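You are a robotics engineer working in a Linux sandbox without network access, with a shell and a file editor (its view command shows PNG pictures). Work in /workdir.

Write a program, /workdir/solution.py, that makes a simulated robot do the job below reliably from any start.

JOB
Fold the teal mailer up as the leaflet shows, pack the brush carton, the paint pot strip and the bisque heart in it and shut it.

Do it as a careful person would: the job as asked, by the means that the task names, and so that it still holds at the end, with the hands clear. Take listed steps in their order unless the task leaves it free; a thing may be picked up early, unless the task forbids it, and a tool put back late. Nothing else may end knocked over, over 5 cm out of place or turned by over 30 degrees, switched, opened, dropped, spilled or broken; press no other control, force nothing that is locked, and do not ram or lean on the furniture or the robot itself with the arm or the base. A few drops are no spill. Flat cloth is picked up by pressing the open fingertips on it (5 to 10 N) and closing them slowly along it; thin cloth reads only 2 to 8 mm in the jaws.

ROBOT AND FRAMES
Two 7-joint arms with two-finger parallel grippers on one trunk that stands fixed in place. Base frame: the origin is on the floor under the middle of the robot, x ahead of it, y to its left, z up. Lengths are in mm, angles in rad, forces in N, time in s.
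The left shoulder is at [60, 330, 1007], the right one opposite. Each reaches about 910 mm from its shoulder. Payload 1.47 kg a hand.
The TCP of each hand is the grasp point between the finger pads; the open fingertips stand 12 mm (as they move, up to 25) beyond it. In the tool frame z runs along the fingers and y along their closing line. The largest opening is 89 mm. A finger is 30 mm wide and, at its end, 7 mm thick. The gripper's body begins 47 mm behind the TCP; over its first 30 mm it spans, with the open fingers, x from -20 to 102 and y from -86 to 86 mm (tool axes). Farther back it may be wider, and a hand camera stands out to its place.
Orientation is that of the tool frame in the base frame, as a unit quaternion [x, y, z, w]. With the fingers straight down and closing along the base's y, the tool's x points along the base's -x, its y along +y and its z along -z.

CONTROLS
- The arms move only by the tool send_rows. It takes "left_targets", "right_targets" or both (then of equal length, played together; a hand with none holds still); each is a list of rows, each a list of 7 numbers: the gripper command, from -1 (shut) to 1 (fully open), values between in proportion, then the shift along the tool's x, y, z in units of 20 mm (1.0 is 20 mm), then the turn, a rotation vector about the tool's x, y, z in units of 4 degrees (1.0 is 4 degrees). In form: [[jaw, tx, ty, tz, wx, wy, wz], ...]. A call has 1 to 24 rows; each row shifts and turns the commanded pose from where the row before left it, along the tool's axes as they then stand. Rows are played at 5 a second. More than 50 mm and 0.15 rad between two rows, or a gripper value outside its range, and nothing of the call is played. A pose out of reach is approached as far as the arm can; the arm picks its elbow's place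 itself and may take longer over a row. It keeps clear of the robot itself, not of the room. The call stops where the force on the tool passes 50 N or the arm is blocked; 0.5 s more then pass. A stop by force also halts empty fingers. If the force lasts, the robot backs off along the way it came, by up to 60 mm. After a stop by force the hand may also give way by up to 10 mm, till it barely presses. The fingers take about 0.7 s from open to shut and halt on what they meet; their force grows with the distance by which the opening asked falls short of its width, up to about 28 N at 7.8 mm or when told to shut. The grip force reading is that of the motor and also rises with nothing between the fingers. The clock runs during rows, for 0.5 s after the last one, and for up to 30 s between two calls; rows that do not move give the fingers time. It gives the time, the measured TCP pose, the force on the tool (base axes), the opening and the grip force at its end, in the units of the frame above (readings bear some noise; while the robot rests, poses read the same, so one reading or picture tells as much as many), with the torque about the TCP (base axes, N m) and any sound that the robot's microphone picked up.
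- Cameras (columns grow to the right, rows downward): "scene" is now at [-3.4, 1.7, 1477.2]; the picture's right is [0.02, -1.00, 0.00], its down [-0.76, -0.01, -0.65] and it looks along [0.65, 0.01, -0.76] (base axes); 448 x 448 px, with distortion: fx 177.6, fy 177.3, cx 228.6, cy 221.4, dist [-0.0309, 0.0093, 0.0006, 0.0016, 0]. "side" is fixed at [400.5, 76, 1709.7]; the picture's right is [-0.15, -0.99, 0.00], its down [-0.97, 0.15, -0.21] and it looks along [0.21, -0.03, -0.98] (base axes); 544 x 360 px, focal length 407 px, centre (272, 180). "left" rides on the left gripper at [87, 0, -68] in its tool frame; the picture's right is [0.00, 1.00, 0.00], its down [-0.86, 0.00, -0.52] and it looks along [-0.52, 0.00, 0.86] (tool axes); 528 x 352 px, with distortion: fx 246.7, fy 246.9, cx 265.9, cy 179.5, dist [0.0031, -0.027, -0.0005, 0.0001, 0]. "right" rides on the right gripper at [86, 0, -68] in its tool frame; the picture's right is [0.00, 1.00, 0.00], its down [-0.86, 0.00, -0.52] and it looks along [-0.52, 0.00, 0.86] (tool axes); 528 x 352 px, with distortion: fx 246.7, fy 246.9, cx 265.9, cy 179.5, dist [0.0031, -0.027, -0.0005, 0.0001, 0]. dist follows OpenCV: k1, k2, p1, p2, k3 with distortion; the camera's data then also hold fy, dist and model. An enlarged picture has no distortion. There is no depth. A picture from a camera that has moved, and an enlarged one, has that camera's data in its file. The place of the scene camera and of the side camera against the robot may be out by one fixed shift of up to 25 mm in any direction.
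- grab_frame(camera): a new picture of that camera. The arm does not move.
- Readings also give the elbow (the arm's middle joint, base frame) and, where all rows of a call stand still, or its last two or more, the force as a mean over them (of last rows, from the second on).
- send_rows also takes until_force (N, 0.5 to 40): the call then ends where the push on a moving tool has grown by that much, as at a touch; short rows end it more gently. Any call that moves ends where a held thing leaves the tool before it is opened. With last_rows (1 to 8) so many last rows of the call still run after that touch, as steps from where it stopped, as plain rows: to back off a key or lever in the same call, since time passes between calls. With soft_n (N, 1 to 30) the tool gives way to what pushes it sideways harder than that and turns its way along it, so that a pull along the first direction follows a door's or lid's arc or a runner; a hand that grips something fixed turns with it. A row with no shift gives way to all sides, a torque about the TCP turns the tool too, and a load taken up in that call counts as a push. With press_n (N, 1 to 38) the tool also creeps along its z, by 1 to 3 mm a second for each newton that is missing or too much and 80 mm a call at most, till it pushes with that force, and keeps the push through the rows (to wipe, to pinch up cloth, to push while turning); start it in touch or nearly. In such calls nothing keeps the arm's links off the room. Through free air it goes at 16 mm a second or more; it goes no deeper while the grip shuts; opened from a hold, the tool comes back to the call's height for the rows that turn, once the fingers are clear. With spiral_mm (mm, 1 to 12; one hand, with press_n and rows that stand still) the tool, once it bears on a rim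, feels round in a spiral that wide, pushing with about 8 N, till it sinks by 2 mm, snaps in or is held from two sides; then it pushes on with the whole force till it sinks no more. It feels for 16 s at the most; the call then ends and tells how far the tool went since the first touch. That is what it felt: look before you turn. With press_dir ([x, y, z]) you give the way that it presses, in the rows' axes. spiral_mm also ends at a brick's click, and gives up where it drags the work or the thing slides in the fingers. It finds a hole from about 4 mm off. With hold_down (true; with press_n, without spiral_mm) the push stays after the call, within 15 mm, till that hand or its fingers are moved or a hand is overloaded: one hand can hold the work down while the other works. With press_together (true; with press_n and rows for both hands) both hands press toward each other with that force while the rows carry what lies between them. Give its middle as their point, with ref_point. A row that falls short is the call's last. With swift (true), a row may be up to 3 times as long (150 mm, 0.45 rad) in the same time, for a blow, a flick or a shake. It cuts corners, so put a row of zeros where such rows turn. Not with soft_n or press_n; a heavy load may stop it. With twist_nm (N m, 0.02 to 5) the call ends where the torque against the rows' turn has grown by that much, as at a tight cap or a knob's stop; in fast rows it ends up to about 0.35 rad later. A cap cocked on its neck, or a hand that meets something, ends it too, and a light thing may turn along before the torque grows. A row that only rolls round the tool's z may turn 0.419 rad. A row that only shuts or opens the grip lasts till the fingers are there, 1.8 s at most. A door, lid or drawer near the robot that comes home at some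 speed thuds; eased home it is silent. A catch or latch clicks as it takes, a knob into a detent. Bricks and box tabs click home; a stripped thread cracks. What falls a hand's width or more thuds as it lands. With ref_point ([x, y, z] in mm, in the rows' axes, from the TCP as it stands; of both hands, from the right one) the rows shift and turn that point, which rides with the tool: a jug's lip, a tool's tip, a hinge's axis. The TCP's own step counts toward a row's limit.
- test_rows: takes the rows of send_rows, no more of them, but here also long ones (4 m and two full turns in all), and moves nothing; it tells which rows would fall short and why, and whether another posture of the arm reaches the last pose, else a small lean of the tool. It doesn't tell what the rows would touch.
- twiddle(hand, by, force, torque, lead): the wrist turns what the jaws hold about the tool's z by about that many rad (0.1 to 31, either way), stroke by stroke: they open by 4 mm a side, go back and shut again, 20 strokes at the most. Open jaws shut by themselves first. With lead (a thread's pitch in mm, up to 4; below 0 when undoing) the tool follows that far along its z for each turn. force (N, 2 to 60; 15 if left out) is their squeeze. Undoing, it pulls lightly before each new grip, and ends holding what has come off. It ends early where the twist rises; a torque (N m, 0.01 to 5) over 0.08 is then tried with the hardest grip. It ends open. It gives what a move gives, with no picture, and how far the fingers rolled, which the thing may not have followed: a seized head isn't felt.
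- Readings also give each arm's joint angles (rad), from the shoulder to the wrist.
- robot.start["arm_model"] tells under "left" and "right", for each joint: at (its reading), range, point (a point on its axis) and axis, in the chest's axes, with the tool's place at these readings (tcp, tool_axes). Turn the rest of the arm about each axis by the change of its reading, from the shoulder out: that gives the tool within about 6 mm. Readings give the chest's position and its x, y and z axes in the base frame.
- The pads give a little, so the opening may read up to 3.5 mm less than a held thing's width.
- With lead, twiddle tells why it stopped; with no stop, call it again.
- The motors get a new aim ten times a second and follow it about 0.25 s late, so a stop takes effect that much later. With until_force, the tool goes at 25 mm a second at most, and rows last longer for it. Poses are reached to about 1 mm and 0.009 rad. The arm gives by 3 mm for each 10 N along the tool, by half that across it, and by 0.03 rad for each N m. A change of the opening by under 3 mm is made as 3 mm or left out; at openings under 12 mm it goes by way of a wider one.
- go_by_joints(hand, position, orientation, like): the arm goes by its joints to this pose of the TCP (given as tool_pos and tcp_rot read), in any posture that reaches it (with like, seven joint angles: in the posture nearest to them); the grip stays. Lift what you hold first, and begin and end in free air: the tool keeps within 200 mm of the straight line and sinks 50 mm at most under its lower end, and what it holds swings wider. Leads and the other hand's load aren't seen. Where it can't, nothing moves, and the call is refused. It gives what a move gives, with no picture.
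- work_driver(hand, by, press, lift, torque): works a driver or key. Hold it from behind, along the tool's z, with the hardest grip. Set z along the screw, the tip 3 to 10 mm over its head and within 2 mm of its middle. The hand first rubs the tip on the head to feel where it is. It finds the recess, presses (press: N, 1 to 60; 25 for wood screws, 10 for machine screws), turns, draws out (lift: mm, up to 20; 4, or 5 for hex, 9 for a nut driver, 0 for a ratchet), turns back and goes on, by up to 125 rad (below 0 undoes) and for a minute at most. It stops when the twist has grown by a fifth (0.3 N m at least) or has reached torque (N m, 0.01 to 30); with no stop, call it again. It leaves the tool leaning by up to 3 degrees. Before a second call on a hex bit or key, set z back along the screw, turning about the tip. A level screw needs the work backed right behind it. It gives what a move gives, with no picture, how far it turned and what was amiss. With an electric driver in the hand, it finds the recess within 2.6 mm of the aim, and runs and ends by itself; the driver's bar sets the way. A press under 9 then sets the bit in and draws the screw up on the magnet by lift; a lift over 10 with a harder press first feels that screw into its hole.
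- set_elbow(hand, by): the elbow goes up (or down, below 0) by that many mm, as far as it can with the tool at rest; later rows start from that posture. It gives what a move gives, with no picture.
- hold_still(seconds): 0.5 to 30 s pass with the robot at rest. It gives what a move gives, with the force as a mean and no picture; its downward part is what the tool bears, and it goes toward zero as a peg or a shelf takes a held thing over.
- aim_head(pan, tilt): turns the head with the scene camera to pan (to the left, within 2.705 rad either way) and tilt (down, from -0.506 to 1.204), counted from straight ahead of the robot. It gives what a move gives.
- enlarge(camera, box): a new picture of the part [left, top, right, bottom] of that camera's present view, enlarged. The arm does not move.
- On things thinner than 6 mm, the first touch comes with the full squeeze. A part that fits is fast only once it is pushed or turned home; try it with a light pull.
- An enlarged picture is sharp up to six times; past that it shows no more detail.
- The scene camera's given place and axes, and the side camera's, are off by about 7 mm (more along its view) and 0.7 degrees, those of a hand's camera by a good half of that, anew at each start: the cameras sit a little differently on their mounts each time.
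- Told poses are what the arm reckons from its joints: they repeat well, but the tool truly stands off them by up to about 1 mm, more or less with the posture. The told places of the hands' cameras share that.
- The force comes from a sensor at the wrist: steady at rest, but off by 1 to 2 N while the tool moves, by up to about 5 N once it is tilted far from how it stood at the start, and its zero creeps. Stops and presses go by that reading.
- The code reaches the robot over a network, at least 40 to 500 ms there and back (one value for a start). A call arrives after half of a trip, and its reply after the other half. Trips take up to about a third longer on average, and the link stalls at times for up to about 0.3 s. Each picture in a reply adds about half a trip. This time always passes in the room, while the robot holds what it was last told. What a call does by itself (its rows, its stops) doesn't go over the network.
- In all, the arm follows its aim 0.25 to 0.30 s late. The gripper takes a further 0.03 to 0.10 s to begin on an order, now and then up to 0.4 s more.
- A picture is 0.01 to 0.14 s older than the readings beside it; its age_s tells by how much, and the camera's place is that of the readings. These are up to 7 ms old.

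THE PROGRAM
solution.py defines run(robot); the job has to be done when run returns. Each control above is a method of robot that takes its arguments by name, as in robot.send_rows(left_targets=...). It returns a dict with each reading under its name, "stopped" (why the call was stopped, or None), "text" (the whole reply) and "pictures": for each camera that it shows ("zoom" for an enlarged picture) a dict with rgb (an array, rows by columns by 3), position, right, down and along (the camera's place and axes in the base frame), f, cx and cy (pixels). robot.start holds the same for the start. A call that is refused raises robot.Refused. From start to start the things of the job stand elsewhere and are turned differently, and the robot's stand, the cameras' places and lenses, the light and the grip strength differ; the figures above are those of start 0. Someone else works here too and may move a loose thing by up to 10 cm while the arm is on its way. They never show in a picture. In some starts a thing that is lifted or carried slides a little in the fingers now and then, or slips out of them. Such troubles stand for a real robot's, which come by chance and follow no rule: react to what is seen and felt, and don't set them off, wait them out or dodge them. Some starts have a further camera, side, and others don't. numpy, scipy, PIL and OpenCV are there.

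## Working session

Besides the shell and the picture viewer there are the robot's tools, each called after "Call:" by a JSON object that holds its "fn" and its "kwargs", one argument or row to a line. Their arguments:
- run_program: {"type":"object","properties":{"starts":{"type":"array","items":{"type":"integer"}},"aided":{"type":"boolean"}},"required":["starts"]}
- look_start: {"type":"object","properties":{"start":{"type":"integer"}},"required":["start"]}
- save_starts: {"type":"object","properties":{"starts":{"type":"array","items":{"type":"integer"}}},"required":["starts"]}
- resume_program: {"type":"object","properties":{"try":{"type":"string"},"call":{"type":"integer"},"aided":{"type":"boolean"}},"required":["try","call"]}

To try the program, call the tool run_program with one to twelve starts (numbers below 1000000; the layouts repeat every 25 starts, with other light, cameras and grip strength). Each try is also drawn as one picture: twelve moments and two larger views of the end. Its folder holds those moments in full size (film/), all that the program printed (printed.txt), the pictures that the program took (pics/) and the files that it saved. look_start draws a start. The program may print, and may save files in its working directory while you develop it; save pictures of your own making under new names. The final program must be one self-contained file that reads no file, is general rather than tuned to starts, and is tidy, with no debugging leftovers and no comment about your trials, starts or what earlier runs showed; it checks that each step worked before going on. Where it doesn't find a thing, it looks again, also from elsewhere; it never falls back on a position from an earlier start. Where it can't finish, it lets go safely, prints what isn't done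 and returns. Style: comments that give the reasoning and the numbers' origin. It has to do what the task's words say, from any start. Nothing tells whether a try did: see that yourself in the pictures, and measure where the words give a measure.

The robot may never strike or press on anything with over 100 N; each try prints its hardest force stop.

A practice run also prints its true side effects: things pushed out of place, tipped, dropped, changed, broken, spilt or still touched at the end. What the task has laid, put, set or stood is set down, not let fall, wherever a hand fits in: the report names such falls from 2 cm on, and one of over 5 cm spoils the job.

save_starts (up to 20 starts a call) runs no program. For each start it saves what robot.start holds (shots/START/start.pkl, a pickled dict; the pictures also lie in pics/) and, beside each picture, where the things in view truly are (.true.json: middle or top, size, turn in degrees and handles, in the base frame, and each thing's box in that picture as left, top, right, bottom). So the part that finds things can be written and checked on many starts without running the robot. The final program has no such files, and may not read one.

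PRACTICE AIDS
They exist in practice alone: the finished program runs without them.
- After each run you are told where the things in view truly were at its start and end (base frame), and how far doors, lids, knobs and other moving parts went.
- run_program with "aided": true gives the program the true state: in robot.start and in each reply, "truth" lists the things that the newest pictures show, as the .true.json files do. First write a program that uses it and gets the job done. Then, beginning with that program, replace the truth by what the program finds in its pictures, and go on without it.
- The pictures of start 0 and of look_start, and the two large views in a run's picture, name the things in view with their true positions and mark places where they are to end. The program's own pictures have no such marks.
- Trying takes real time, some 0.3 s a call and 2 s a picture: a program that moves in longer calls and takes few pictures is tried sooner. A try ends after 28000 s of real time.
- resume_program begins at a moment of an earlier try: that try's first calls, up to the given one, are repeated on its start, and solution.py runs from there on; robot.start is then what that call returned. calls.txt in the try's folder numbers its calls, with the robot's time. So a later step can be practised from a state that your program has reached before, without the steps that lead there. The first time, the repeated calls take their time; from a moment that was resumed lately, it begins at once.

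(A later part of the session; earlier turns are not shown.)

```bash
cd /workdir && cat src/p5.py
```

```text
# -------------------------------------------------------------- the job's state

# A free hand's places, out of the way, with its camera on the box.
BESIDE = Pose(-20, 190, 110, 270, 0, 45, 0)
HOME = Pose(-20, 200, FLY_HEIGHT, 270, 0, 55, 0)


class Job:
    """What is known of the scene, and the means to keep that up to date."""

    def __init__(self, robot):
        self.bot = Bot(robot)
        self.eyes = Eyes(self.bot)
        self.left, self.right = self.hands = self.bot.hands
        self.box = self.table = None
        self.places = {}  # where the things lie that have been seen and aren't packed yet
        self.put_in, self.packed = set(), set()  # set down in the box; known to have stayed there
        self.latched = set()  # the hands on whose side the wall's tab has clicked home

    def survey(self):
        views = [self.eyes.view(camera, self.bot.robot.start["pictures"][camera]) for camera in self.eyes.mounts]
        for _ in range(3):
            self.box = locate_blank(self.bot, self.eyes, views)
            views = calibrate(self.bot, self.eyes, self.box)
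            if views:
                break
            self.eyes = Eyes(self.bot)
        else:
            raise Failed("the pictures of the mailer don't agree")
        self.bot.frame = frame_of(self.box)
        middle = np.array([np.mean(Table.X_RANGE), self.box["y"], self.box["z"]])
        found = {thing: find_thing(thing, views, middle, 480) for thing in THINGS}
        self.places = {thing: place for thing, place in found.items() if place}
        self.table = Table(views, self.box, self.places)

    def views(self, margin):
        corners = np.vstack(MAILER.surfaces(self.box)[0])
        middle = (corners.min(0) + corners.max(0)) / 2
        views = [self.eyes.zoom(middle, np.linalg.norm(corners - middle, axis=1).max() + margin),
                 self.eyes.grab("left"), self.eyes.grab("right")]
        for view in views:
            self.table.blot(view)
        return views

    def look(self, expected=()):
        """Measure the box anew. `expected` holds the angles that the last step should have left."""
        self.box.update(expected)
        before, views = dict(self.box), self.views(margin=20)
        track(self.box, views, list(expected))
        if misfit(self.box, views) > 2.5:  # it was moved, or a crease is far from where it should be
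            self.box.update(before)
            views = self.views(margin=130)
            relocate(self.box, views)
            track(self.box, views, [*expected, *(name for name in ("back", "front") if self.box[name] > 20)])
        self.bot.frame = frame_of(self.box)

    def stage(self, x, room, yaw, least_y=85):
        """A place for the box with that much room on its right. It stays left of the robot's
        middle, or the right wrist would come too near the arm's own base in low strokes."""
        return Frame(x, max(least_y, self.table.right + room), self.table.z, yaw)

    def rest(self, hand):
        """A free hand goes beside the box, square to the robot; that is in reach however the box is turned."""
        if hand.pose.z < BESIDE.z - 20:
            hand.go(Pose(y=170, z=BESIDE.z))
        square = self.bot.frame._replace(yaw=0)
        hand.steer(EASY_SWIVEL, hand.to_own(square.pose_to_base(mirrored(BESIDE, hand.side))))

    def look_from_rest(self, expected):
        for hand in self.hands:
            self.rest(hand)
        self.look(expected)

    def is_at(self, frame, along, across, turn):
        x, y, _ = frame.to_local(frame_of(self.box)[:3])
        return abs(x) < along and abs(y) < across and abs(wrap(self.box["yaw"] - frame.yaw)) < turn

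    def retreat(self):
        """Let go, back out the way the fingers point and go home, as far as each of these can be done."""
        low = [hand for hand in self.hands if hand.true_pose.z < FLY_HEIGHT - 10]
        for hand in sorted(low, key=lambda hand: bool(hand.holds or hand.presses)):  # the holder last
            with suppress(Failed):
                if hand.presses:
                    hand.lift_off()
                hand.sync()
                if hand.holds in THINGS and hand.width > hand.aim.w + 2:
                    hand.set_down()
            with suppress(Failed):
                hand.holds = None
                if hand.width > hand.aim.w + 1:  # something is between the jaws
                    hand.go(opened(hand.pose, min(OPEN, hand.width + 14)), step=OPEN)
                hand.go(backed(hand.pose, 90), step=15)
            with suppress(Failed):
                hand.go(Pose(z=max(hand.pose.z, FLY_HEIGHT)))
        self.go_home()

    def fly(self, pose, swivel=EASY_SWIVEL):
        for hand in sorted(self.hands, key=lambda hand: hand.pose.y):  # the one in the other's way first
            hand.fly(pose, swivel)
        self.bot.both(Pose())  # a move by joints leaves the jaws as they were

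    def go_home(self):
        if self.box:
            self.bot.frame = frame_of(self.box)._replace(yaw=0)
            self.fly(HOME)
            self.bot.frame = frame_of(self.box)


# ---------------------------------------------------------- front and back wall

# The corners of the shut fingertips in the tool's axes, from their middle.
FINGERTIPS = np.array([(x * a, y * b, z) for a, b, z in ((15, 7, 0), (10, 15, -10)) for x in (-1, 1) for y in (-1, 1)])
# Card springs back to about 0.55 of the angle at which it was held for some seconds (0.5 after
# one second). So a crease that is to stand at 90 is folded to 150 or more and held there.
DWELL = 5


def pushing(hinge, flat, upright, angle, radius, spin, lx, ly):
    """The pose in which the shut fingertips hold a panel at an angle, touching its outside at a
    radius from a point on its crease. The panel points along `flat` at 0 and `upright` at 90."""
    c, s = cos_sin(angle)
    normal = s * flat - c * upright
    foremost = (FINGERTIPS @ tool_axes(spin, lx, ly).T @ normal).min()
    return Pose(*(hinge + radius * (c * flat + s * upright) + (CARD / 2 - foremost) * normal), spin, lx, ly, 0)


def on_back(angle, radius, y, *attitude):
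    return pushing(np.array([WALL_X, y, CARD / 2]), X, Z, angle, radius, *attitude)


def on_front(angle, radius, y, *attitude):
    return pushing(np.array([-WALL_X, y, CARD / 2]), -X, Z, angle, radius, *attitude)


def edge_stage(job):
    """The front wall overhangs by 42 mm, and the right hand has room to hold the floor."""
    return job.stage(job.table.front + 60, 410, 0)


def touch_down(hand):
    """Lower the fingertips till they touch, and give their height."""
    hand.go(Pose(z=-4), step=2, until_force=2)
    return hand.true_pose.z


# The V between a back ear and a wing; a fingertip on the table fits in it with 2 mm to spare.
NOTCH = Pose(106.5, 114, 8, 450, 0, 0, 0)


def drag_by_notches(job, goal):
    """A fingertip in each notch cages the blank without squeezing it. Slowly, or they ride up on it."""
    job.bot.both(NOTCH._replace(z=60))
    for hand in job.hands:
        hand.steer(0)
    before = job.bot.frame
    job.look()
    if not job.is_at(before, 15, 15, 8):  # someone has moved it
        return
    job.bot.both(NOTCH)
    for hand in job.hands:
        if touch_down(hand) > 0.6 * CARD:  # on the card: try a little further out
            hand.go(Pose(z=NOTCH.z), Pose(y=NOTCH.y + 4))
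            touch_down(hand)
        hand.go(Pose(z=hand.pose.z + 0.3))
    x, y = goal[:2] + 5 * unit(np.subtract(goal, job.bot.frame)[:2])  # further by the cage's play
    job.bot.sweep(goal._replace(x=x, y=y), job.hands, step=3, turn=1.2)
    job.box.update(goal._asdict())
    job.bot.both(Pose(z=110))


def drag_by_pressing(job, goal):
    """Where the notches are out of reach, or the arms would cross, open fingertips pressed on the
    blank take it along. It slips by about a third, so this only brings it nearer."""
    start = frame_of(job.box)
    turn = np.clip(wrap(goal.yaw - start.yaw), -50, 50)
    middle = np.array([50, 0, 0])
    job.bot.frame = Frame(*start.to_base(middle), -turn / 2)
    job.bot.both(Pose(0, 100, 60, 450, 0, 0, 60), Pose(z=10))
    for hand in job.hands:
        touch_down(hand)
    job.bot.sweep(Frame(*goal.to_base(middle), turn / 2), job.hands, step=4, turn=1.5, press_n=9)
    for hand in job.hands:
        hand.sync()
    job.bot.both(Pose(z=110))
    place = start.to_base(middle) * 0.3 + goal.to_base(middle) * 0.7
    yaw = start.yaw + 0.7 * turn
    job.box.update(Frame(*Frame(*place, yaw).to_base(-middle), yaw)._asdict())


def slide_to_edge(job):
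    """Flat card can't be got hold of on a bare table, so the blank goes to the table's edge."""
    goal = edge_stage(job)
    is_there = partial(job.is_at, goal, 6.5, 20, 3.5)  # what the rocking of the next step puts up with
    if is_there():
        return
    job.bot.frame = frame_of(job.box)._replace(yaw=np.clip(wrap(job.box["yaw"]), -30, 30))
    job.fly(NOTCH._replace(x=70, y=170, z=FLY_HEIGHT), swivel=15)
    job.look()
    for _ in range(10):
        job.box["yaw"] = wrap(job.box["yaw"])
        job.bot.frame = frame_of(job.box)
        postures = [hand.arm.posture(hand.to_base(NOTCH._replace(z=110)), 0) for hand in job.hands]
        if abs(job.box["yaw"]) < 40 and all(joints is not None and joints[Arm.ELBOW] > 0.7 for joints in postures):
            drag_by_notches(job, goal)
        else:
            drag_by_pressing(job, goal)
        job.look()
        if is_there():
            return
    raise Failed("the blank doesn't come to the table's edge")


# Leaning far forward, the right hand holds the floor down under the path of the lid.
BACK_HOLD = Pose(-18, 10, 22, 180, -58, 18, 0)


def lift_back_wall(job):
    """Pressing the overhang down rocks the lid up, and a finger slips under it. That finger then
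    swings lid and back wall over together; the wall's crease has the longer lever and gives first."""
    left, right = job.hands
    flat = job.box["back"] < 15
    if flat:
        slide_to_edge(job)
    job.bot.move({left: [Pose(152, 170, 70, 270, 0, 45, 0)], right: [Pose(-107, 25, 40, 180, 0, 0, 0)]})
    left.steer(50)
    right.steer(25)
    if flat:
        right.go(Pose(z=6))
        right.go(Pose(z=-8), step=2)  # about 19 degrees of tilt
    left.go(Pose(152, 150, 24, 270, 0, 72))
    left.go(Pose(y=60))  # under the lid itself, for a wing would bend
    right.go(Pose(z=8), step=3)
    # The hand turns with the lid, so that the fingertip doesn't slide on it and drag the blank round.
    way = [on_back(angle, 107, 60, *attitude) for angle, *attitude in (
        (35, 248, 6, 83), (45, 240, 10, 83), (57, 228, 14, 81), (70, 217, 18, 77), (90, 205, 20, 72),
        (105, 200, 20, 67), (120, 200, 18, 60), (140, 200, 14, 50))]
    left.go(way[0], step=8, turn=4)
    right.go(Pose(z=45), BACK_HOLD._replace(z=55))
    right.press_on(BACK_HOLD)
    left.go(*way[1:], step=12)
    job.bot.wait(0.7)
    left.go(*way[-2:0:-1], step=20)
    left.go(Pose(y=170), Pose(135, 170, 70, 360, 10, 35))
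    job.look({"back": 64, "lid": 0})


def set_back_wall(job):
    """From behind, low on the wall itself so that the lid's crease stays straight, fold it far over."""
    left, right = job.hands
    if not right.presses:
        right.go(BACK_HOLD._replace(y=60, z=110), BACK_HOLD._replace(z=55))
        right.press_on(BACK_HOLD)
    left.go(Pose(135, 170, 70, 360, 10, 35, 0), Pose(118, 140, 42, 360, 22, 33), Pose(110, 40, 42))
    left.go(*(on_back(angle, radius, y, 360, lx, ly) for angle, radius, y, lx, ly in (
        (70, 50, 38, 22, 33), (95, 48, 35, 20, 30), (115, 46, 30, 12, 25), (135, 46, 25, 5, 20))), step=8)
    left.go(on_back(160, 46, 25, 360, 0, 20), step=4)  # the ears meet the side walls here, and the arm gives
    job.bot.wait(DWELL)
    left.go(*(on_back(angle, 46, 30, 360, lx, 25) for angle, lx in ((135, 5), (115, 12), (95, 20), (75, 23))), step=10)
    left.go(Pose(95, 70, 70, 360, 15, 30), Pose(110, 200, 90))
    right.lift_off()
    job.bot.move({right: [Pose(-60, 20, 70, 180, -30, 10), Pose(-90, 70, 120, 180, -10, 0)],
                  left: [Pose(), Pose(60, 220, 100, 270, 0, 35)]})
    job.look({"back": 85, "lid": 0})


BEFORE_FRONT = Pose(-125, 30, 50, 360, -42, 10, 0)


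def lift_front_wall(job):
    """The left hand holds the floor down; the right one comes up under the overhang."""
    left, right = job.hands
    job.bot.move({left: [Pose(60, 220, 100, 270, 0, 35, 0)], right: [Pose(-90, 70, 120, 180, -10, 0, 0)]})
    left.steer(55)
    right.steer(20)
    job.bot.move({left: [Pose(-5, 190, 100, 180, -5, 35), Pose(-5, 45, 50)],
                  right: [Pose(-120, 70, 120, 360, -10, 0), BEFORE_FRONT]})
    left.press_on(Pose(-5, 45, 12))
    right.go(Pose(-123, 30, -30), Pose(x=-98))
    # The radius shrinks as the wall rises, or its top edge would catch under the fingertips.
    way = [on_front(angle, radius, 30, 360, -44, 10) for angle, radius in (
        (-8, 51), (10, 50), (30, 48), (50, 44), (75, 39), (100, 38), (75, 39), (50, 42), (30, 44))]
    right.go(*way[:6], step=8)
    job.bot.wait(0.7)
    right.go(*way[6:], BEFORE_FRONT, step=15)
    left.lift_off()
    job.look({"front": 50})


def set_front_wall(job):
    """With the holder moved back out of its way, the front wall is folded far over."""
    left, right = job.hands
    if left.pose.y > 100:
        job.bot.move({left: [Pose(0, 150, 100, 180, -5, 35, 0), Pose(5, 55, 60)],
                      right: [Pose(-120, 70, 120, 360, -10, 0, 0), BEFORE_FRONT]})
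    left.press_on(Pose(22, 58, 12, 180, -12, 45))
    right.go(*(on_front(angle, radius, 20, 360, -44, 10) for angle, radius in (
        (45, 42), (70, 39), (95, 38), (115, 38), (135, 39))), step=8)
    right.go(on_front(154, 39, 20, 360, -44, 10), step=4)
    job.bot.wait(DWELL)
    right.go(*(on_front(angle, 38, 20, 360, -44, 10) for angle in (135, 115, 95, 75)), step=10)
    right.go(Pose(-100, 40, 90, 360, -30, 10))
    left.lift_off()
    left.go(Pose(0, 130, 100, 180, -5, 35))
    job.rest(left)
    job.look({"front": 80})


# ---------------------------------------------------------- ears and side walls

def take_box(job, hand):
    """Grip the front wall from above, leaning in its plane. That sets it upright, too."""
    if hand.other.holds:
        job.rest(hand)
        let_box_go(job, hand.other)
        job.look()
    hand.go(Pose(-60, 150, 130))  # round the wing
    hand.steer(25 if hand is job.left else -5, Pose(-55, 55, 120, 450, 0, 27, 36))
    hand.go(Pose(x=-49, z=100))
    hand.go(Pose(-47, 28, 44 if job.put_in else 17))  # above the things, once they are in
    hand.go(Pose(w=0), step=10)
    if not 1 < hand.width < 6:
        raise Failed(f"the front wall is not in the jaws; they read {hand.width:.1f} mm")
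    hand.holds = MAILER
    job.box["front"] = 90


def let_box_go(job, hand):
    hand.holds = None
    hand.go(Pose(w=30))
    hand.go(Pose(y=60, z=115), Pose(-65, 150, 130))
    job.rest(hand)


def bring_box(job, holder, goal):
    """The holder slides the box to a place and keeps it there."""
    if holder.holds and job.is_at(goal, 12, 12, 4):
        return
    if not holder.holds:
        take_box(job, holder)
    job.rest(holder.other)
    job.bot.sweep(goal, [holder], step=12, turn=4)
    job.box.update(goal._asdict())
    job.rest(holder.other)
    job.look()


def work_depth(job):
    """Well behind the table's edge, and far enough out for the wrists to lie low beside the box."""
    return max(job.table.front + 110, 570)


def side_stage(job, hand):
    """Where a hand works on its side of the box, lying nearly flat. That side is turned towards
    the robot, more so on the right, where the forearm has to pass in front of the post."""
    return job.stage(work_depth(job), *((415, 20) if hand is job.left else (490, -34, 160)))


# Nearly flat, camera up: the fingers' broad sides lie level and the gripper clears the table.
FLAT = (270, 0, 68)
LOW = Pose(-20, 145, 40, *FLAT, 0)
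EAR_Z = 21  # half way up the part of an ear that has its full length


def come_low(job, hand):
    """Get ready for the ears on a hand's side, while the other hand holds the box."""
    bring_box(job, hand.other, side_stage(job, hand))
    if hand.pose.z > BESIDE.z / 2:
        job.rest(hand)
        hand.steer(58, LOW._replace(y=170, z=100))  # with the elbow less far out, the wrist would graze the table
    hand.go(LOW)


def fold_front_ear(job, hand):
    """A fingertip goes round the ear's crease and presses it back against the front wall."""
    come_low(job, hand)
    way = [pushing(np.array([-WALL_X - 1, EAR_Y, EAR_Z]), Y, X, angle, radius, *FLAT)
           for angle, radius in ((45, 30), (65, 29), (90, 23), (112, 22), (145, 32), (172, 36))]
    hand.go(Pose(-72, 135, EAR_Z), Pose(y=109))
    hand.go(Pose(x=-55), *way, step=8)
    job.bot.wait(2)
    hand.go(*way[-2:0:-1], step=15)
    hand.go(Pose(y=135), LOW)
    job.look({f"{hand.name} front ear": 90})


def fold_back_ear(job, hand):
    """Nothing holds the back wall, so the jaws open on the way: one finger stays behind the wall,
    the other takes the ear round, and at last they pinch the two together."""
    come_low(job, hand)

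    def jaws(inner, outer, y):
        return Pose((inner + outer) / 2, y, EAR_Z, *FLAT, outer - inner)

    # Behind the ear the hand is turned by 10 degrees, which keeps the forearm 4 cm further from the post.
    hand.go(Pose(0, 140, 24), swung(Pose(80, 134, EAR_Z, *FLAT, 0), (80, 134, 0), Z, 10), Pose(85, 109))
    hand.go(Pose(55, 109), Pose(32, 111, EAR_Z, *FLAT), step=8)  # far out on the ear, or it wedges on the side wall
    hand.go(Pose(18, 102), Pose(14, 94), Pose(21, 93.5), step=8)
    # Keeping towards the wall lifts the ear's corner over the slot in the floor.
    hand.go(jaws(22, 59, 92), jaws(26, 59, 86), jaws(29, 58, 76), step=8)
    hand.go(jaws(32, 51, 68), jaws(34, 49, 54), step=8)
    hand.go(jaws(44, 44, 54), step=20)
    job.bot.wait(0.5)
    hand.go(jaws(33, 49, 54), step=20)
    hand.go(jaws(30, 49, 70), jaws(26, 49.5, 92), step=12)
    hand.go(Pose(y=134), Pose(w=0), LOW)
    job.look({f"{hand.name} back ear": 92})


# (Y, Z) of the inner and the outer fingertip while the inner wall is rolled over the ears.
# The outer one stays on the outer wall; the inner one keeps to the inner wall's outside.
ROLL = (((53, 78), (85.5, 46)), ((45, 60), (85, 42)), ((47, 43), (85, 36)),
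        ((54, 28), (85, 28)), ((56, 19), (85.5, 19)), ((67, 19), (85, 19)))
# The ways into that: from a straight wall that stands up, and from a rolled one that has sprung back.
FROM_STRAIGHT = (((88, 92), (117, 51)), ((66, 91), (93, 50)))
FROM_ROLLED = (((135, 88), (178, 26)), ((85, 88), (128, 26)), ((70, 90), (107, 34)), ((63, 88), (92, 43)))
SIDE_X = -8  # a little forward of the middle, so that the gripper's body clears the lid


def raise_side_wall(hand):
    """The holder tips the box, so that a fingertip gets under the flat wall's end and can stand it up."""
    def under(angle, radius, lean):
        return pushing(np.array([SIDE_X, SIDE_Y, CARD / 2]), Y, Z, angle, radius, 180, 0, lean)

    holder, held = hand.other, hand.other.pose
    hand.go(Pose(y=225, z=30, ly=52))
    holder.go(swung(held, SIDE_Y * Y, -X, 14), step=5, turn=3)  # lifts the wall's end by 68 mm
    hand.go(Pose(y=176, z=18), step=15)
    hand.bot.move({holder: [held], hand: [under(25, 100, 52)]}, step=5, turn=2)
    hand.go(under(45, 98, 54), under(60, 96, 55), under(75, 95, 55), under(88, 94, 55), step=8)


def latch_side_wall(hand):
    """Pinch the rolled wall, so that its tab stands over the slot, and push it down into that."""
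    hand.go(Pose(y=80, w=0), step=30)
    hand.bot.wait(0.5)
    rocks = 0
    while hand.width > 12:  # more than three layers of card: the tab is stuck on the floor
        if (rocks := rocks + 1) > 3:
            raise Failed(f"the side wall doesn't close; the jaws read {hand.width:.1f} mm")
        hand.go(Pose(ly=10), Pose(ly=0), Pose(), turn=2.5)  # rocking, the inner finger lifts it on
    # Pinched, the wall can't slide down. So the inner finger alone wipes it down, 3 mm into its way.
    inside = hand.true_pose.y - hand.width / 2
    hand.go(Pose(y=inside + 15, w=24), step=4)
    hand.go(Pose(z=9), step=2)
    hand.go(Pose(y=inside + 5), step=5)
    hand.go(Pose(z=78))
    hand.go(Pose(0, 79, 68, w=0))
    for force in (6, 10):  # on the wall's top, till the tab clicks
        hand.go(Pose(z=45), step=2, until_force=force)


def fold_side_wall(job, hand):
    """Raise the side wall, roll it over the ears and press its tab into the slot."""
    def jaws(inner, outer):
        (y, z), (dy, dz) = np.add(inner, outer) / 2, np.subtract(outer, inner)
        return Pose(SIDE_X, y, z, 180, 0, np.degrees(np.arctan2(-dz, dy)), np.hypot(dy, dz))

    wall, top, inner, *ears = (f"{hand.name} {part}" for part in ("wall", "top", "inner", "front ear", "back ear"))
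    if job.box[wall] < 70:  # it has come out of its slot, if it was in
        job.latched.discard(hand)
    bring_box(job, hand.other, side_stage(job, hand))
    job.rest(hand)
    hand.steer(70 if hand is job.left else 35)
    hand.go(Pose(SIDE_X, 215, 100, 180, 0, 45, 0))
    if job.box[top] > 30:
        way_in = FROM_ROLLED
        hand.go(jaws(*way_in[0]))
    else:
        way_in = FROM_STRAIGHT
        raise_side_wall(hand)
    job.box.update({wall: 50, top: 57, inner: 57})  # where they spring back to, unless the tab latches
    clicks = job.bot.clicks
    for fingertips in way_in + ROLL:
        hand.go(jaws(*fingertips), step=5, turn=4)
    latch_side_wall(hand)
    hand.go(Pose(x=-10, z=110), Pose(-20, 150, 130))
    job.rest(hand)
    if job.bot.clicks > clicks:
        job.latched.add(hand)
    if hand in job.latched:
        job.box.update(dict.fromkeys((wall, top, inner, *ears), 90))
    job.look({wall: job.box[wall]})
```

```bash
cd /workdir && cat src/p6.py
```

```text
# ------------------------------------------------------- picking things up, packing

# turn: the bearing of the camera's side in the thing's frame. lean: towards the camera's side.
# A hand only leans about its closing line, and keeps that lean, so the thing stays level.
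Grip = namedtuple("Grip", "turn lean")
# How a thing is moved: by which routine, hand and grip, through which poses, and to which place.
Plan = namedtuple("Plan", "action hand grip way goal")

AWAY = Pose(400, 430, FLY_HEIGHT, 270, 0, 20, 0)  # the idle hand, in the table's frame
CARRY = 26  # a carried thing's underside: just over the other things, so that a slip does no harm
OVER_WALL = 73  # likewise, 13 mm over the box's walls
OVER_LID = 150  # the last resort, where no way leads round the box; the gripper then clears the open lid
# The box is only wide enough for jaws that close along Y, so the long things go in by their ends.
# Leaning 12 degrees to the front keeps the gripper off the lid. The carton and the strip lie side
# by side with room for a finger's edge between them, the heart on both. (X, Z) of their undersides:
SLOTS = {CARTON: (-14, CARD), STRIP: (22, CARD), HEART: (4, CARD + THING_HEIGHT)}
PACK_LEAN = 12
PACK_GRIPS = (90, 270), (PACK_LEAN,)  # turns and leans
# From here a hand's camera sees the box's floor over the front wall.
OVER_BOX = Pose(15, 20, 90, 180, -PACK_LEAN, 0, OPEN)
# The outline of a tall thing takes in its foot and some shadow, and the balls round a finger are
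# generous. So if there is no other way, the planner lets them overlap by this much.
SLACK = 16


def span(thing, grip):
    return thing.length if grip.turn % 180 == 90 else thing.width


def raised(pose, mm):
    return pose._replace(z=pose.z + mm)


def holding(hand, thing, place, grip, spin=None):
    """The hand's own pose for a thing that lies at a place. The pads' lower corner stays 4 mm up."""
    height = 4 + 15 * abs(cos_sin(grip.lean)[1])
    x, y, z, own_spin = hand.to_own(Pose(place.x, place.y, place.z + height, place.yaw + grip.turn, 0, 0, 0))[:4]
    spin = 150 + (own_spin - 150) % 360 if spin is None else spin
    return Pose(x, y, z, spin, *(grip.lean * np.array(cos_sin(spin))), span(thing, grip))


def in_box(box, x, y, z, grip):
    """The place of a thing at this point of the box, held with the hand's camera to the front."""
    return Frame(*frame_of(box).to_base([x, y, z]), box["yaw"] + 180 - grip.turn)


class Planner:
    """Finds hand, grip and way for moving one thing, clear of everything else that is known."""

    def __init__(self, job, thing, box):
        self.job, self.thing, self.box, self.table = job, thing, box, job.table
        job.bot.frame = job.table.frame
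        turns, shifts = panel_places(box)
        flat = grid(Frame(0, 0, CARD / 2, 0), (-104, 240), (-204, 204), 8).reshape(-1, 3)
        panels = MAILER.label_at(flat)
        card = (turns[panels] @ flat[..., None])[panels >= 0, :, 0] + shifts[panels[panels >= 0]]
        self.others = [footprint(other, place) + 10 * Z for other, place in job.places.items() if other is not thing]
        self.card = cKDTree(card[card[:, 2] > self.table.z + 10])
        self.rest = cKDTree(np.vstack([self.table.obstacles, *self.others]))
        self.slack, self.height = 0, CARRY

    def first(self, *makers):
        """The first plan that one of the makers comes up with; without slack, and low, if it can."""
        for (self.slack, self.height), make in itertools.product(
                ((0, CARRY), (SLACK, CARRY), (SLACK, OVER_LID)), makers):
            plan = make()
            if plan:
                return plan
        return None

    def room(self, hand, pose):
        """The gripper's clearance, less the 4 mm by which things may be off."""
        tcp, axes = tool_place(hand.to_base(pose))
        balls = gripper_balls(round(pose.w))
        middles = balls[:, :3] @ axes.T + tcp
        return (np.minimum(self.card.query(middles)[0], self.rest.query(middles)[0] + self.slack) - balls[:, 3]).min() - 4

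    @staticmethod
    def reaches(hand, pose):
        joints = hand.arm.posture(pose, EASY_SWIVEL)
        return joints is not None and joints[Arm.ELBOW] > 0.6

    def can_hold(self, hand, pose):
        wide = opened(pose, min(OPEN, pose.w + 20))
        return (all(self.room(hand, part) > 0 for part in (wide, backed(wide, 50), raised(wide, 50), raised(wide, 110)))
                and all(self.reaches(hand, hand.to_base(part)) for part in (backed(wide, 50), pose)))

    def route(self, hand, grip, start, end):
        """The roomiest of some ways between two poses that keep over the table, or None.
        They are straight or bowed, and the hand turns all along, or early or late."""
        first, last = np.array([start[:3], end[:3]]) + self.height * Z
        aside = np.cross(Z, unit(last - first + 1e-6))
        ways = []
        for bow, turning in itertools.product((0, 40, -40, 80, -80, 120, -120), ((0, 1), (0, 0.3), (0.75, 1))):
            shares = np.union1d(np.linspace(0, 1, 17), np.linspace(*turning, int(abs(end.spin - start.spin) / 15)))
            points = first + np.outer(shares, last - first) + np.outer(bow * np.sin(np.pi * shares), aside)
            if not self.table.at(self.table.free, points * (1, hand.side, 1)).all():
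                continue
            spins = np.interp(shares, turning, (start.spin, end.spin))
            way = [Pose(*point, spin, *lean, start.w)
                   for point, spin, lean in zip(points, spins, grip.lean * np.transpose(cos_sin(spins)))]
            rooms = np.array(list(itertools.takewhile(lambda mm: mm > 0, (self.room(hand, pose) for pose in way))))
            if len(rooms) == len(way):
                ways.append(((np.maximum(12 - rooms, 0) ** 2).mean() + abs(bow) / 700, way))
        return next((way for _, way in sorted(ways)
                     if all(self.reaches(hand, hand.to_base(pose)) for pose in way)), None)

    def holds(self, place, turns=(0, 180, 90, 270), leans=(0, -12, 12, -24, 24)):
        """The hands and grips that can take the thing from a place, the nearer hand first."""
        if self.thing is HEART:  # it can also be held between a flank and the lobe opposite
            turns = (0, 90, 180, 270, 45, 135, 225, 315)
        for hand in sorted(self.job.hands, key=lambda hand: np.linalg.norm(hand.arm.shoulder - place[:3])):
            for grip in itertools.starmap(Grip, itertools.product(turns, leans)):
                pose = holding(hand, self.thing, place, grip)
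                if self.can_hold(hand, pose):
                    yield hand, grip, pose

    def to_box(self, place):
        """To the box's side, with a grip and a hand that can go on from there to the thing's slot."""
        box, (x, z) = self.box, SLOTS[self.thing]
        side = np.sign(frame_of(box).to_local(place[:3])[1])
        for hand, grip, start in self.holds(place, *PACK_GRIPS):
            goal = in_box(box, -25, 160 * side, 0, grip)
            gate, slot = (holding(hand, self.thing, frame, grip) for frame in (goal, in_box(box, x, 0, z, grip)))
            needed = [hand.to_base(pose) for pose in (raised(gate, OVER_WALL), raised(slot, OVER_WALL - z), slot)]
            if all(self.reaches(hand, pose) for pose in needed):
                way = self.route(hand, grip, start, gate)
                if way:
                    return Plan(put_in_box, hand, grip, way, goal)
        return None

    def to_table(self, place, spots, suits):
        """To the first of some spots that can be got to, in a turn that suits."""
        holds, suits = list(self.holds(place)), cache(suits)
        for spot, (hand, grip, start) in itertools.product(spots, holds[:16]):
            for spin in sorted((190, 270, 360, 450), key=lambda spin: abs(spin - start.spin)):
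                goal = Frame(*spot, wrap(mirrored(Pose(0, 0, 0, spin, 0, 0, 0), hand.side).spin - grip.turn))
                end = holding(hand, self.thing, goal, grip)
                if self.can_hold(hand, end) and suits(goal):
                    way = self.route(hand, grip, start, end)
                    if way:
                        return Plan(move_on_table, hand, grip, way, goal)
        return None

    def spots(self, shunned, near):
        """Places for the thing outside a zone, with the whole of it on free table, nearest first."""
        table = self.table
        barred = table.grown(shunned | ~table.free, self.thing.length / 2 + 8)
        if self.others:
            barred |= table.grown(table.hull(self.others), 75)
        spots = table.points[::6, ::6][~barred[::6, ::6]]
        stretch = np.min([np.linalg.norm((spots - hand.arm.shoulder)[:, :2], axis=1) for hand in self.job.hands], 0)
        cost = np.linalg.norm(spots - near, axis=1) + 3 * np.maximum(stretch - 680, 0)
        return spots[np.argsort(cost)][:25]


def search(job, thing):
    """Look for a thing all over the table, from several places."""
    table = job.table
    middle = np.array([np.mean(Table.X_RANGE), table.left - 330, table.z])
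    for x, y, spin in ((0, 210, 450), (60, 230, 190), (0, 200, 290)):
        job.bot.frame = Frame(table.front + 80, *middle[1:], 0)
        job.fly(Pose(x, y, LOOK_HEIGHT, spin, 0, 0, OPEN))
        views = [job.eyes.zoom(middle, 430), job.eyes.grab("left"), job.eyes.grab("right")]
        place = find_thing(thing, views, middle, 480)
        if place and table.at(table.free, np.array(place[:3])):
            job.places[thing] = place
            break
    job.go_home()
    return thing in job.places


def withdraw(hand):
    """From over a thing, up and back towards the shoulder, to where a move by joints can begin."""
    aim = hand.to_base(Pose(z=FLY_HEIGHT))
    away = aim[:2] - hand.arm.shoulder[:2]
    x, y = aim[:2] - unit(away) * max(0, np.linalg.norm(away) - 620)
    hand.go(hand.to_own(aim._replace(x=x, y=y)))


def fetch(job, thing, plan):
    """Take the thing and carry it along the plan's way. It may have been moved meanwhile, so the
    last look is from 5 cm; if it isn't there, the hand withdraws and this tells False."""
    hand, place = plan.hand, job.places.pop(thing)
    job.bot.frame = job.table.frame
    pose = holding(hand, thing, place, plan.grip)
    width, wide = pose.w, min(OPEN, pose.w + 20)
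    hand.other.fly(AWAY)
    hand.fly(opened(pose, wide)._replace(z=FLY_HEIGHT))
    hand.go(Pose(), backed(opened(pose, wide), 50))
    seen = find_thing(thing, [job.eyes.grab(hand.name)], np.array(place[:3]), 110)
    turn = seen and wrap(seen.yaw - place.yaw, 180)
    if not seen or np.linalg.norm(np.subtract(seen[:3], place[:3])) > 15 or abs(turn) > 12:
        if seen:
            job.places[thing] = seen
        withdraw(hand)
        job.go_home()
        return False
    place = seen._replace(yaw=place.yaw + turn)
    pose = opened(holding(hand, thing, place, plan.grip, pose.spin + hand.side * turn), wide)
    # The carton's ends leave only 2 mm a side, so a finger may land on one: then try a little aside.
    for aside in (0, 2.5, -2.5):
        down = Pose(*(pose[:3] + aside * tool_axes(*pose[3:6])[:, 1]), *pose[3:])
        hand.go(backed(down, 20))
        if not hand.go(down, step=5, until_force=4):
            break
        hand.go(backed(hand.pose, 12))
    else:
        raise Failed(f"the fingers don't get round the {thing.name}")
    hand.go(opened(hand.pose, width - 9), step=OPEN)  # 8 mm short gives the full squeeze
    if abs(hand.width - width + 1) > 5:
        raise Failed(f"the {thing.name} is not in the jaws; they read {hand.width:.1f} mm")
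    hand.holds = thing
    hand.go(raised(hand.pose, plan.way[0].z - holding(hand, thing, place, plan.grip).z), step=12)
    hand.go(*(opened(pose, hand.aim.w) for pose in plan.way[1:]), step=25)
    return True


def put_down(hand, thing, place, grip):
    """Lower the thing to its place till it stands there, let go, and rise 5 cm."""
    pose = holding(hand, thing, place, grip, hand.pose.spin)
    hand.go(raised(opened(pose, hand.aim.w), 9), step=15, until_force=8)
    hand.set_down()
    hand.go(raised(opened(pose, hand.aim.w), 50), step=15)


def move_on_table(job, thing, plan):
    if fetch(job, thing, plan):
        put_down(plan.hand, thing, plan.goal, plan.grip)
        seen = find_thing(thing, [job.eyes.grab(plan.hand.name)], np.array(plan.goal[:3]), 60)
        if seen:
            job.places[thing] = seen
        withdraw(plan.hand)
        job.go_home()


def work_zone(job):
    """The part of the table that the blank and the low fingers will sweep."""
    start, goal = frame_of(job.box), edge_stage(job)
    boxes = [flat_blank(Frame(*frame)) for frame in np.linspace(start._replace(yaw=wrap(start.yaw)), goal, 12)]
    boxes += [{**flat_blank(side_stage(job, hand)), "back": 60} for hand in job.hands]
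    zone = job.table.hull([np.vstack(MAILER.surfaces(box)[0]) for box in boxes[11:]])
    zone |= np.any([job.table.cover(box) for box in boxes], axis=0)
    return job.table.grown(zone, 22)


def lid_stage(job):
    """Where the box is packed and shut. It stands square, for both hands lie flat beside it at once."""
    return job.stage(work_depth(job), 440, 0)


def square_box(job):
    """Leave the box at that place, if it isn't near it yet."""
    if job.right.holds or not job.is_at(lid_stage(job), 35, 45, 15):
        hand = job.right if job.right.holds or wrap(job.box["yaw"]) > 0 else job.left  # the one whose wrist turns so far
        bring_box(job, hand, lid_stage(job))
        let_box_go(job, hand)
        job.bot.both(Pose(z=FLY_HEIGHT))
        job.go_home()


def packing_planner(job, thing):
    """A planner for the time when the open box will stand at that place."""
    walls = [name for name in PANELS if name.split()[-1] not in ("floor", "lid", "flap", "wing")]
    return Planner(job, thing, {**flat_blank(lid_stage(job)), **dict.fromkeys(walls, 90)})


def in_the_way(job):
    """The things that lie where the mailer will be worked on, or that the box would bar the way to."""
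    zone = work_zone(job)

    def stays(thing, place):
        planner = packing_planner(job, thing)
        return not job.table.at(zone, footprint(thing, place)).any() and planner.first(lambda: any(planner.holds(place)))

    return [thing for thing in THINGS if thing not in job.places or not stays(thing, job.places[thing])]


def clear_the_way(job):
    """Set aside the things that are in the way; best so that they can go straight to the box later."""
    for thing in in_the_way(job):
        if thing not in job.places and not search(job, thing):
            raise Failed(f"the {thing.name} is nowhere to be seen")
        if thing in in_the_way(job):
            planner, later, place = Planner(job, thing, job.box), packing_planner(job, thing), job.places[thing]
            to_spot = partial(planner.to_table, place, planner.spots(work_zone(job), place[:3]))
            plan = planner.first(partial(to_spot, later.to_box), partial(to_spot, lambda goal: any(later.holds(goal))))
            if not plan:
                raise Failed(f"there is no way to set the {thing.name} aside")
            move_on_table(job, thing, plan)


def look_in_box(job, thing, hand):
    """From over the box, see whether the thing lies inside: on the floor or on another one."""
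    job.bot.frame = box = frame_of(job.box)
    hand.go(Pose(z=OVER_BOX.z), OVER_BOX)
    view = job.eyes.grab(hand.name)
    for z in (CARD, CARD + THING_HEIGHT):
        seen = find_thing(thing, [view], box.to_base(z * Z), 60)
        if seen and (abs(box.to_local(seen[:3])[:2]) < (WALL_X, EAR_Y)).all():
            job.packed.add(thing)
    hand.go(Pose(-25, 120, 130, 220), Pose(-25, 200, FLY_HEIGHT, 270))
    job.go_home()


def put_in_box(job, thing, plan):
    """The thing is carried low to the box's side, and only there lifted over the wall."""
    hand, grip, (x, z) = plan.hand, plan.grip, SLOTS[thing]
    if fetch(job, thing, plan):
        job.look()
        slot = in_box(job.box, x, 0, z, grip)
        over = raised(opened(holding(hand, thing, slot, grip), hand.aim.w), OVER_WALL - z)
        hand.go(Pose(z=over.z), over, step=20)
        put_down(hand, thing, slot, grip)
        job.put_in.add(thing)
        look_in_box(job, thing, hand)


def pack(job, thing):
    """Put a thing in its slot. If no hand can take it there from where it lies, it is first laid
    beside the box, turned so that one can."""
    square_box(job)
    if thing not in job.places:  # it slipped, was moved, or wasn't seen in the box
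        job.bot.frame = frame_of(job.box)
        job.left.go(Pose(-25, 120, 150, 220, -PACK_LEAN, 0), raised(OVER_BOX, 30))
        look_in_box(job, thing, job.left)
        if thing in job.packed or not search(job, thing):
            job.packed |= job.put_in & {thing}  # hidden in the box, then, where it was felt to stand
            return
    job.look()
    planner, place = Planner(job, thing, job.box), job.places[thing]
    box = frame_of(job.box)
    near = box.to_base([-25, 180 * np.sign(box.to_local(place[:3])[1]), 0])
    spots = planner.spots(job.table.grown(job.table.cover(job.box), 30), near)
    plan = planner.first(partial(planner.to_box, place), partial(planner.to_table, place, spots, planner.to_box))
    if not plan:
        raise Failed(f"there is no way to get the {thing.name} to the box")
    plan.action(job, thing, plan)
```

```bash
cd /workdir && cat src/p7.py; cat build.sh; cat dev/watch.py dev/rec.py
```

```text
# ---------------------------------------------------------------------- the lid

WALL_HEIGHT, LID_LENGTH = LID_X - WALL_X, FLAP_X - LID_X
WING_Z = 37  # from the lid's crease; a wing is long here, and a hand that lies flat clears the side wall


def lid_crease(box):
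    c, s = cos_sin(box["back"])
    return np.array([WALL_X + WALL_HEIGHT * c, 0, CARD / 2 + WALL_HEIGHT * s])


def on_lid(box, *pose):
    """A pose that is given from the crease of an upright lid, for the lid as it stands."""
    pose = swung(Pose(*pose), 0 * X, Y, 90 - box["back"] - box["lid"])
    return Pose(*(pose[:3] + lid_crease(box)), *pose[3:])


def clamp_lid(box, hand):
    """Grip the flat tuck flap over its corner. Askew, the pads span 50 mm of its width, and so bear
    twice the 0.5 N m with which the push on a wing twists the box."""
    grip = on_lid(box, 0, 15, LID_LENGTH - 2, 270, 0, 50, 0)
    above = backed(opened(grip, OPEN), 75)
    hand.go(above._replace(y=170), above)
    hand.go(opened(grip, OPEN), step=25)
    hand.go(grip, step=15)
    if not 1 < hand.width < 6:
        raise Failed(f"the tuck flap is not in the jaws; they read {hand.width:.1f} mm")


def unclamp_lid(hand):
    hand.go(opened(hand.pose, 30), step=30)
    hand.go(backed(hand.pose, 90), Pose(y=150, w=0))


def pinch_wing(box, hand):
    """One finger takes the wing round; the other goes behind the lid, and they pinch the two together."""
    def outside(angle, radius):
        return on_lid(box, *pushing(np.array([0, WING_Y, WING_Z]), Y, -X, angle, radius, *FLAT))

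    def jaws(inner, outer, y):
        return on_lid(box, (inner + outer) / 2, y, WING_Z, *FLAT, outer - inner)

    hand.go(on_lid(box, 30, 145, WING_Z + 12, *FLAT, 0), on_lid(box, 30, 101, WING_Z + 8, *FLAT, 0))
    hand.go(on_lid(box, 0, 101, WING_Z + 8, *FLAT, 0), outside(45, 24), step=8)
    hand.go(outside(70, 25), outside(88, 26), step=8)
    hand.go(jaws(-26, 8, 80), step=8)
    hand.go(jaws(-23, 6, 64), step=6)
    hand.go(jaws(-14, 5, 52), step=6)
    hand.go(jaws(-1.5, -1.5, 50), step=20)
    hand.bot.wait(0.5)
    if not 5 < hand.width < 11:  # two layers of card and the bend between them
        raise Failed(f"the wing is not pinched to the lid; the jaws read {hand.width:.1f} mm")


def let_wing_go(box, hand):
    """Only the finger on the wing moves at first; the other would drag the box."""
    hand.go(on_lid(box, -27, 50, WING_Z, *FLAT, 58), step=20)
    hand.go(on_lid(box, -24, 135, WING_Z + 30, *FLAT, 58), Pose(y=165, ly=50, w=0), step=20)


def crease_flap(box, hand):
    """The tuck flap is only folded to 110: it should still spring against the front wall, to hold the lid.
    It is pushed near the hand that holds the lid, so as not to twist the lid out of that."""
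    tilt = box["back"] + box["lid"] - 90
    attitude = (450, tilt - 5, 15)
    way = [on_lid(box, *pushing(np.array([0, -15, LID_LENGTH]), Z, -X, angle, radius, *attitude))
           for angle, radius in ((45, 26), (70, 30), (90, 32), (110, 32))]
    hand.go(on_lid(box, 0, 170, LID_LENGTH + 80, 330, tilt, 30, 0), on_lid(box, 42, -15, LID_LENGTH + 90, *attitude, 0),
            on_lid(box, 42, -15, LID_LENGTH + 30, *attitude, 0))
    hand.go(on_lid(box, 5, -15, LID_LENGTH + 30, *attitude, 0), way[0], step=8)
    hand.go(*way[1:], step=8)
    hand.bot.wait(0.5)
    hand.go(*way[-2::-1], step=15)
    hand.go(on_lid(box, -10, -15, LID_LENGTH + 80, *attitude, 0))
    hand.go(on_lid(box, -40, 170, LID_LENGTH + 90, 450, tilt, 20, 0))


def fold_wing(job, hand, with_flap):
    """One hand always holds the lid, so that its own crease stays straight."""
    job.look()
    square_box(job)
    box, holder = job.box, hand.other
    hand.steer(EASY_SWIVEL, on_lid(box, 10, 190, WING_Z + 80, 270, 0, 50, 0))
    clamp_lid(box, holder)
    pinch_wing(box, hand)
    if with_flap:
        unclamp_lid(holder)
        crease_flap(box, holder)
        let_wing_go(box, hand)
    else:
        let_wing_go(box, hand)
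        unclamp_lid(holder)
    job.look_from_rest({f"{hand.name} wing": 102, "flap": 52} if with_flap else {f"{hand.name} wing": 92})


def hold_box_down(hand):
    """Press on the top of a side wall."""
    hand.go(Pose(-10, 190, 140, 450, 0, 20, 0), Pose(0, 105, 100, 450, 0, 13))
    hand.press_on(Pose(0, 93.5, 66), 25)


def ease_wing(job, hand):
    """A wing that was pinched for long leans inwards. From under the tuck flap, a finger bends it back."""
    outside, before = Pose(-60, 150, 150, 360, -30, 20, 0), Pose(-50, 35, 145, 360, -45, 0)
    hold_box_down(hand.other)
    hand.go(outside, before, Pose(15, 35, 100))
    hand.go(Pose(y=76), step=8)
    job.bot.wait(0.5)
    hand.go(Pose(y=35), step=15)
    hand.go(before, outside)
    hand.other.lift_off()
    hand.other.go(Pose(y=170, z=140))
    job.look_from_rest({f"{hand.name} wing": 92})


def shut_lid(job):
    """The right hand holds the box down by a side wall. The left one pushes the lid over with its
    outer finger, while its inner finger curls the tuck flap in behind the front wall."""
    left, right = job.hands
    square_box(job)
    if job.box["right wing"] > 97 and job.box["lid"] < 15:
        ease_wing(job, right)
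    left.go(Pose(-60, 170, 170, 450, 0, 10, 0))
    left.steer(0, Pose(-80, 25, 120, 450, -5, 5))
    hold_box_down(right)
    # The flap needs the box's place to 2 mm along X, and the press may have shifted it: feel the front wall.
    left.go(Pose(-76, 25, 48), Pose(-70, 25, 35, 450, -8, 0))
    if not left.go(Pose(x=-52), step=1.5, until_force=2):
        raise Failed("the front wall is not where it was seen")
    shift = left.true_pose.x + 13.5 + WALL_X + CARD / 2  # the finger's back is 13.5 from the fingertips' middle
    job.bot.frame = Frame(*job.bot.frame.to_base(shift * X), job.bot.frame.yaw)
    crease = lid_crease(job.box)[::2]  # from here on points are (X, Z)

    def along(slope):
        c, s = cos_sin(slope)
        return np.array([-c, s])

    def on_top(slope, radius):
        return crease + radius * along(slope) + CARD / 2 * along(slope + 90)

    def on_flap(slope, angle, radius):
        return crease + LID_LENGTH * along(slope) + radius * along(slope - angle) + CARD / 2 * along(slope - angle + 90)

    def jaws(outer, inner):
        (x, z), (dx, dz) = (outer + inner) / 2, outer - inner
        return Pose(x, 0, z, 450, np.degrees(np.arctan2(-dz, dx)), 0, np.hypot(dx, dz))

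    def outer_only(outer, lean, w):
        return jaws(outer, outer + w * along(lean))

    slowly = dict(step=5, turn=4)
    left.go(Pose(x=-75), Pose(-60, 5, 225), Pose(crease[0] - 30, 0, 220, 450, 0, 0, 85))
    left.go(outer_only(on_top(95, 70) + (9, 0), 0, 85))
    left.go(*(outer_only(on_top(slope, 70), lean, 85) for slope, lean in ((90, 2), (72, 14), (55, 27))), **slowly)
    # The flap's tip has to pass the front wall's top on its inside, so it is curled to 120 meanwhile.
    for slope, angle, on_flap_at, on_lid_at in ((55, 45, 35, 70), (55, 70, 35, 70), (53, 92, 35, 68), (49, 110, 35, 64),
                                                (43, 121, 35, 60), (32, 123, 34, 52), (23, 114, 23, 46)):
        left.go(jaws(on_top(slope, on_lid_at), on_flap(slope, angle, on_flap_at)), **slowly)
    left.go(outer_only(on_top(22, 46), 0, 62), **slowly)
    left.go(outer_only(on_top(14, 56), 10, 62), outer_only(on_top(5, 70), 14, 62), **slowly)
    left.go(outer_only(on_top(-3, 70), 14, 62), **slowly)
    job.bot.wait(DWELL)
    left.go(Pose(z=120), step=8)
    right.lift_off()
    job.bot.both(Pose(0, 170, 140, 450, 0, 10, 0))
    job.bot.wait(DWELL)  # a lid that doesn't hold has crept up by then
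    job.look_from_rest({"lid": 90, "flap": 88})


# ---------------------------------------------------------------- the whole job

# A step is done when its creases stand at their least angles and its check holds.
Step = namedtuple("Step", "what action creases check attempts", defaults=({}, lambda: True, 4))


def steps(job):
    yield Step("find the mailer and the things", job.survey, check=lambda: job.table, attempts=2)
    yield Step("make room for the work", partial(clear_the_way, job), check=lambda: not in_the_way(job), attempts=6)
    yield Step("lift the back wall", partial(lift_back_wall, job), {"back": 45})
    yield Step("fold the back wall up", partial(set_back_wall, job), {"back": 78})
    yield Step("lift the front wall", partial(lift_front_wall, job), {"front": 35})
    yield Step("fold the front wall up", partial(set_front_wall, job), {"front": 72})
    for hand in job.hands:
        for end, action in (("front", fold_front_ear), ("back", fold_back_ear)):
            ear = f"{hand.name} {end} ear"
            yield Step(f"fold the {ear} in", partial(action, job, hand), {ear: 80})
    for hand in job.hands[::-1]:
        wall = f"{hand.name} wall"
        yield Step(f"roll the {wall} over", partial(fold_side_wall, job, hand), {wall: 82},
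                   partial(job.latched.__contains__, hand))
    for thing in THINGS:
        yield Step(f"pack the {thing.name}", partial(pack, job, thing),
                   check=partial(job.packed.__contains__, thing), attempts=7)
    yield Step("fold the left wing in", partial(fold_wing, job, job.left, False), {"left wing": 80})
    yield Step("fold the right wing and the tuck flap in", partial(fold_wing, job, job.right, True),
               {"right wing": 80, "flap": 35})
    yield Step("shut the lid", partial(shut_lid, job), {"lid": 84})


def achieve(job, step):
    """Repeat a step till its result is seen. Before each new attempt the hands get clear, and look."""
    def done():
        return all(job.box[name] >= least for name, least in step.creases.items()) and step.check()

    for number in range(step.attempts):
        try:
            if number:
                job.retreat()
                if job.table:
                    job.look({name: job.box[name] for name in step.creases})
            if not done():
                step.action()
            if done():
                return True
        except Failed as failure:
            print(f"  starting over, as {failure}")
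    return False


def run(robot):
    job = Job(robot)
    to_do = list(steps(job))
    while to_do:
        print(to_do[0].what)
        if not achieve(job, to_do[0]):
            with suppress(Failed):
                job.retreat()
            print("Not done:", "; ".join(step.what for step in to_do))
            return
        del to_do[0]
    print("The mailer is folded, packed and shut.")
#!/bin/bash
# build.sh [dev file]: final program, or with a dev hook appended
cd /workdir; cat src/p[1-7].py > solution.py
if [ -n "$1" ]; then cat dev/rec.py dev/$1.py >> solution.py; fi
python3 -m py_compile solution.py && wc -l solution.py


# ---- dev hook: print fit against truth
TRUTH={}
TN={'front':'front wall','back':'back wall','lid':'lid','flap':'tuck flap'}
for _s in('left','right'): TN.update({f'{_s} front ear':f'{_s} front ear',f'{_s} back ear':f'{_s} back ear',f'{_s} wall':f'{_s} outer wall',f'{_s} top':f'{_s} wall top',f'{_s} inner':f'{_s} inner wall',f'{_s} wing':f'{_s} lid wing'})
SH=lambda n:''.join(w[0] for w in n.split())+('g' if 'wing' in n else '') if ' ' in n else {'front':'F','back':'B','lid':'L','flap':'T'}[n]
def tell(job,misf=None):
    rec=job.bot.robot; T={}
    for k,a,r in rec.log[-4:]:
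        if k in('grab_frame','enlarge'): T.update({t['name']:t for t in r.get('truth',[])})
    b=job.box; out=f"    [{rec.n} t={job.bot.reply['time']:.0f}] ({b['x']:.0f},{b['y']:.0f},{b['yaw']:.1f})"
    if 'teal mailer' in T:
        m=T['teal mailer']; e=frame_of(b).to_local([*m['centre'][:2],0]); out+=f" err({-e[0]:.1f},{-e[1]:.1f},{wrap(b['yaw']-m['yaw']-90):.1f})"
    for n in TN:
        t=T.get('teal mailer '+TN[n]); v=t and t.get('now')
        if abs(b[n])>7 or (v is not None and abs(v)>7): out+=f" {SH(n)}={b[n]:.0f}"+(f"/{v:.0f}" if v is not None else '')
    print(out,'mf',misf,flush=True)
_MF=[]
_misfit=misfit
def misfit(box,views):
    v=_misfit(box,views); _MF.append(round(float(v),2)); return v
_look=Job.look
def look(job,expected=()):
    rec=job.bot.robot; rec.log.append(('look',dict(box=dict(job.box),expected=dict(expected),mounts={k:v.copy() for k,v in job.eyes.mounts.items()},who=__import__('sys')._getframe(1).f_code.co_name),{}))
    _MF.clear(); t=_tm.process_time(); _look(job,expected); tell(job,(_MF,round(_tm.process_time()-t,1)))
Job.look=look
_survey=Job.survey
def survey(job):
    _survey(job); tell(job,_MF); t=job.table; print('    table',round(t.z,1),round(t.front),round(t.left),round(t.right),{k.name[:5]:np.round([v.x,v.y,v.yaw]).tolist() for k,v in job.places.items()})
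Job.survey=survey
_fetch=fetch
def fetch(job,thing,plan):
    print(f'    [{job.bot.robot.n}] fetch',thing.name,plan.hand.name,plan.grip,plan.action.__name__,np.round(plan.goal).tolist(),'z',round(plan.way[0].z)); return _fetch(job,thing,plan)
_play=Bot.play
def play(bot,hands,legs,step,turn,options):
    stop,left=_play(bot,hands,legs,step,turn,options)
    if stop and 'as was asked' not in stop: print(f'    [{bot.robot.n}] STOP',stop[:200])
    return stop,left
Bot.play=play
_run=run; _print=print; _LOG=[]
def print(*a,**k):
    s=' '.join(map(str,a)); _LOG.append(s)
    if s.startswith(('  st','Not','The')): _print(s[:160])
def run(robot):
    robot=Rec(robot)
    try: _run(robot)
    finally: open('log.txt','w').write('\n'.join(_LOG)+'\n'); robot.save()

import pickle as _pk, time as _tm
class Rec:
    """dev: records every reply that holds a picture"""
    def __init__(s,r): s.r=r; s.start=r.start; s.Refused=r.Refused; s.log=[('start',{},r.start)]; s.n=0
    def __getattr__(s,k):
        f=getattr(s.r,k)
        def g(**a):
            r=f(**a); s.n+=1; s.log.append((k,a,r)); return r
        return g
    def save(s): _pk.dump(s.log,open('rec.pkl','wb'))
```

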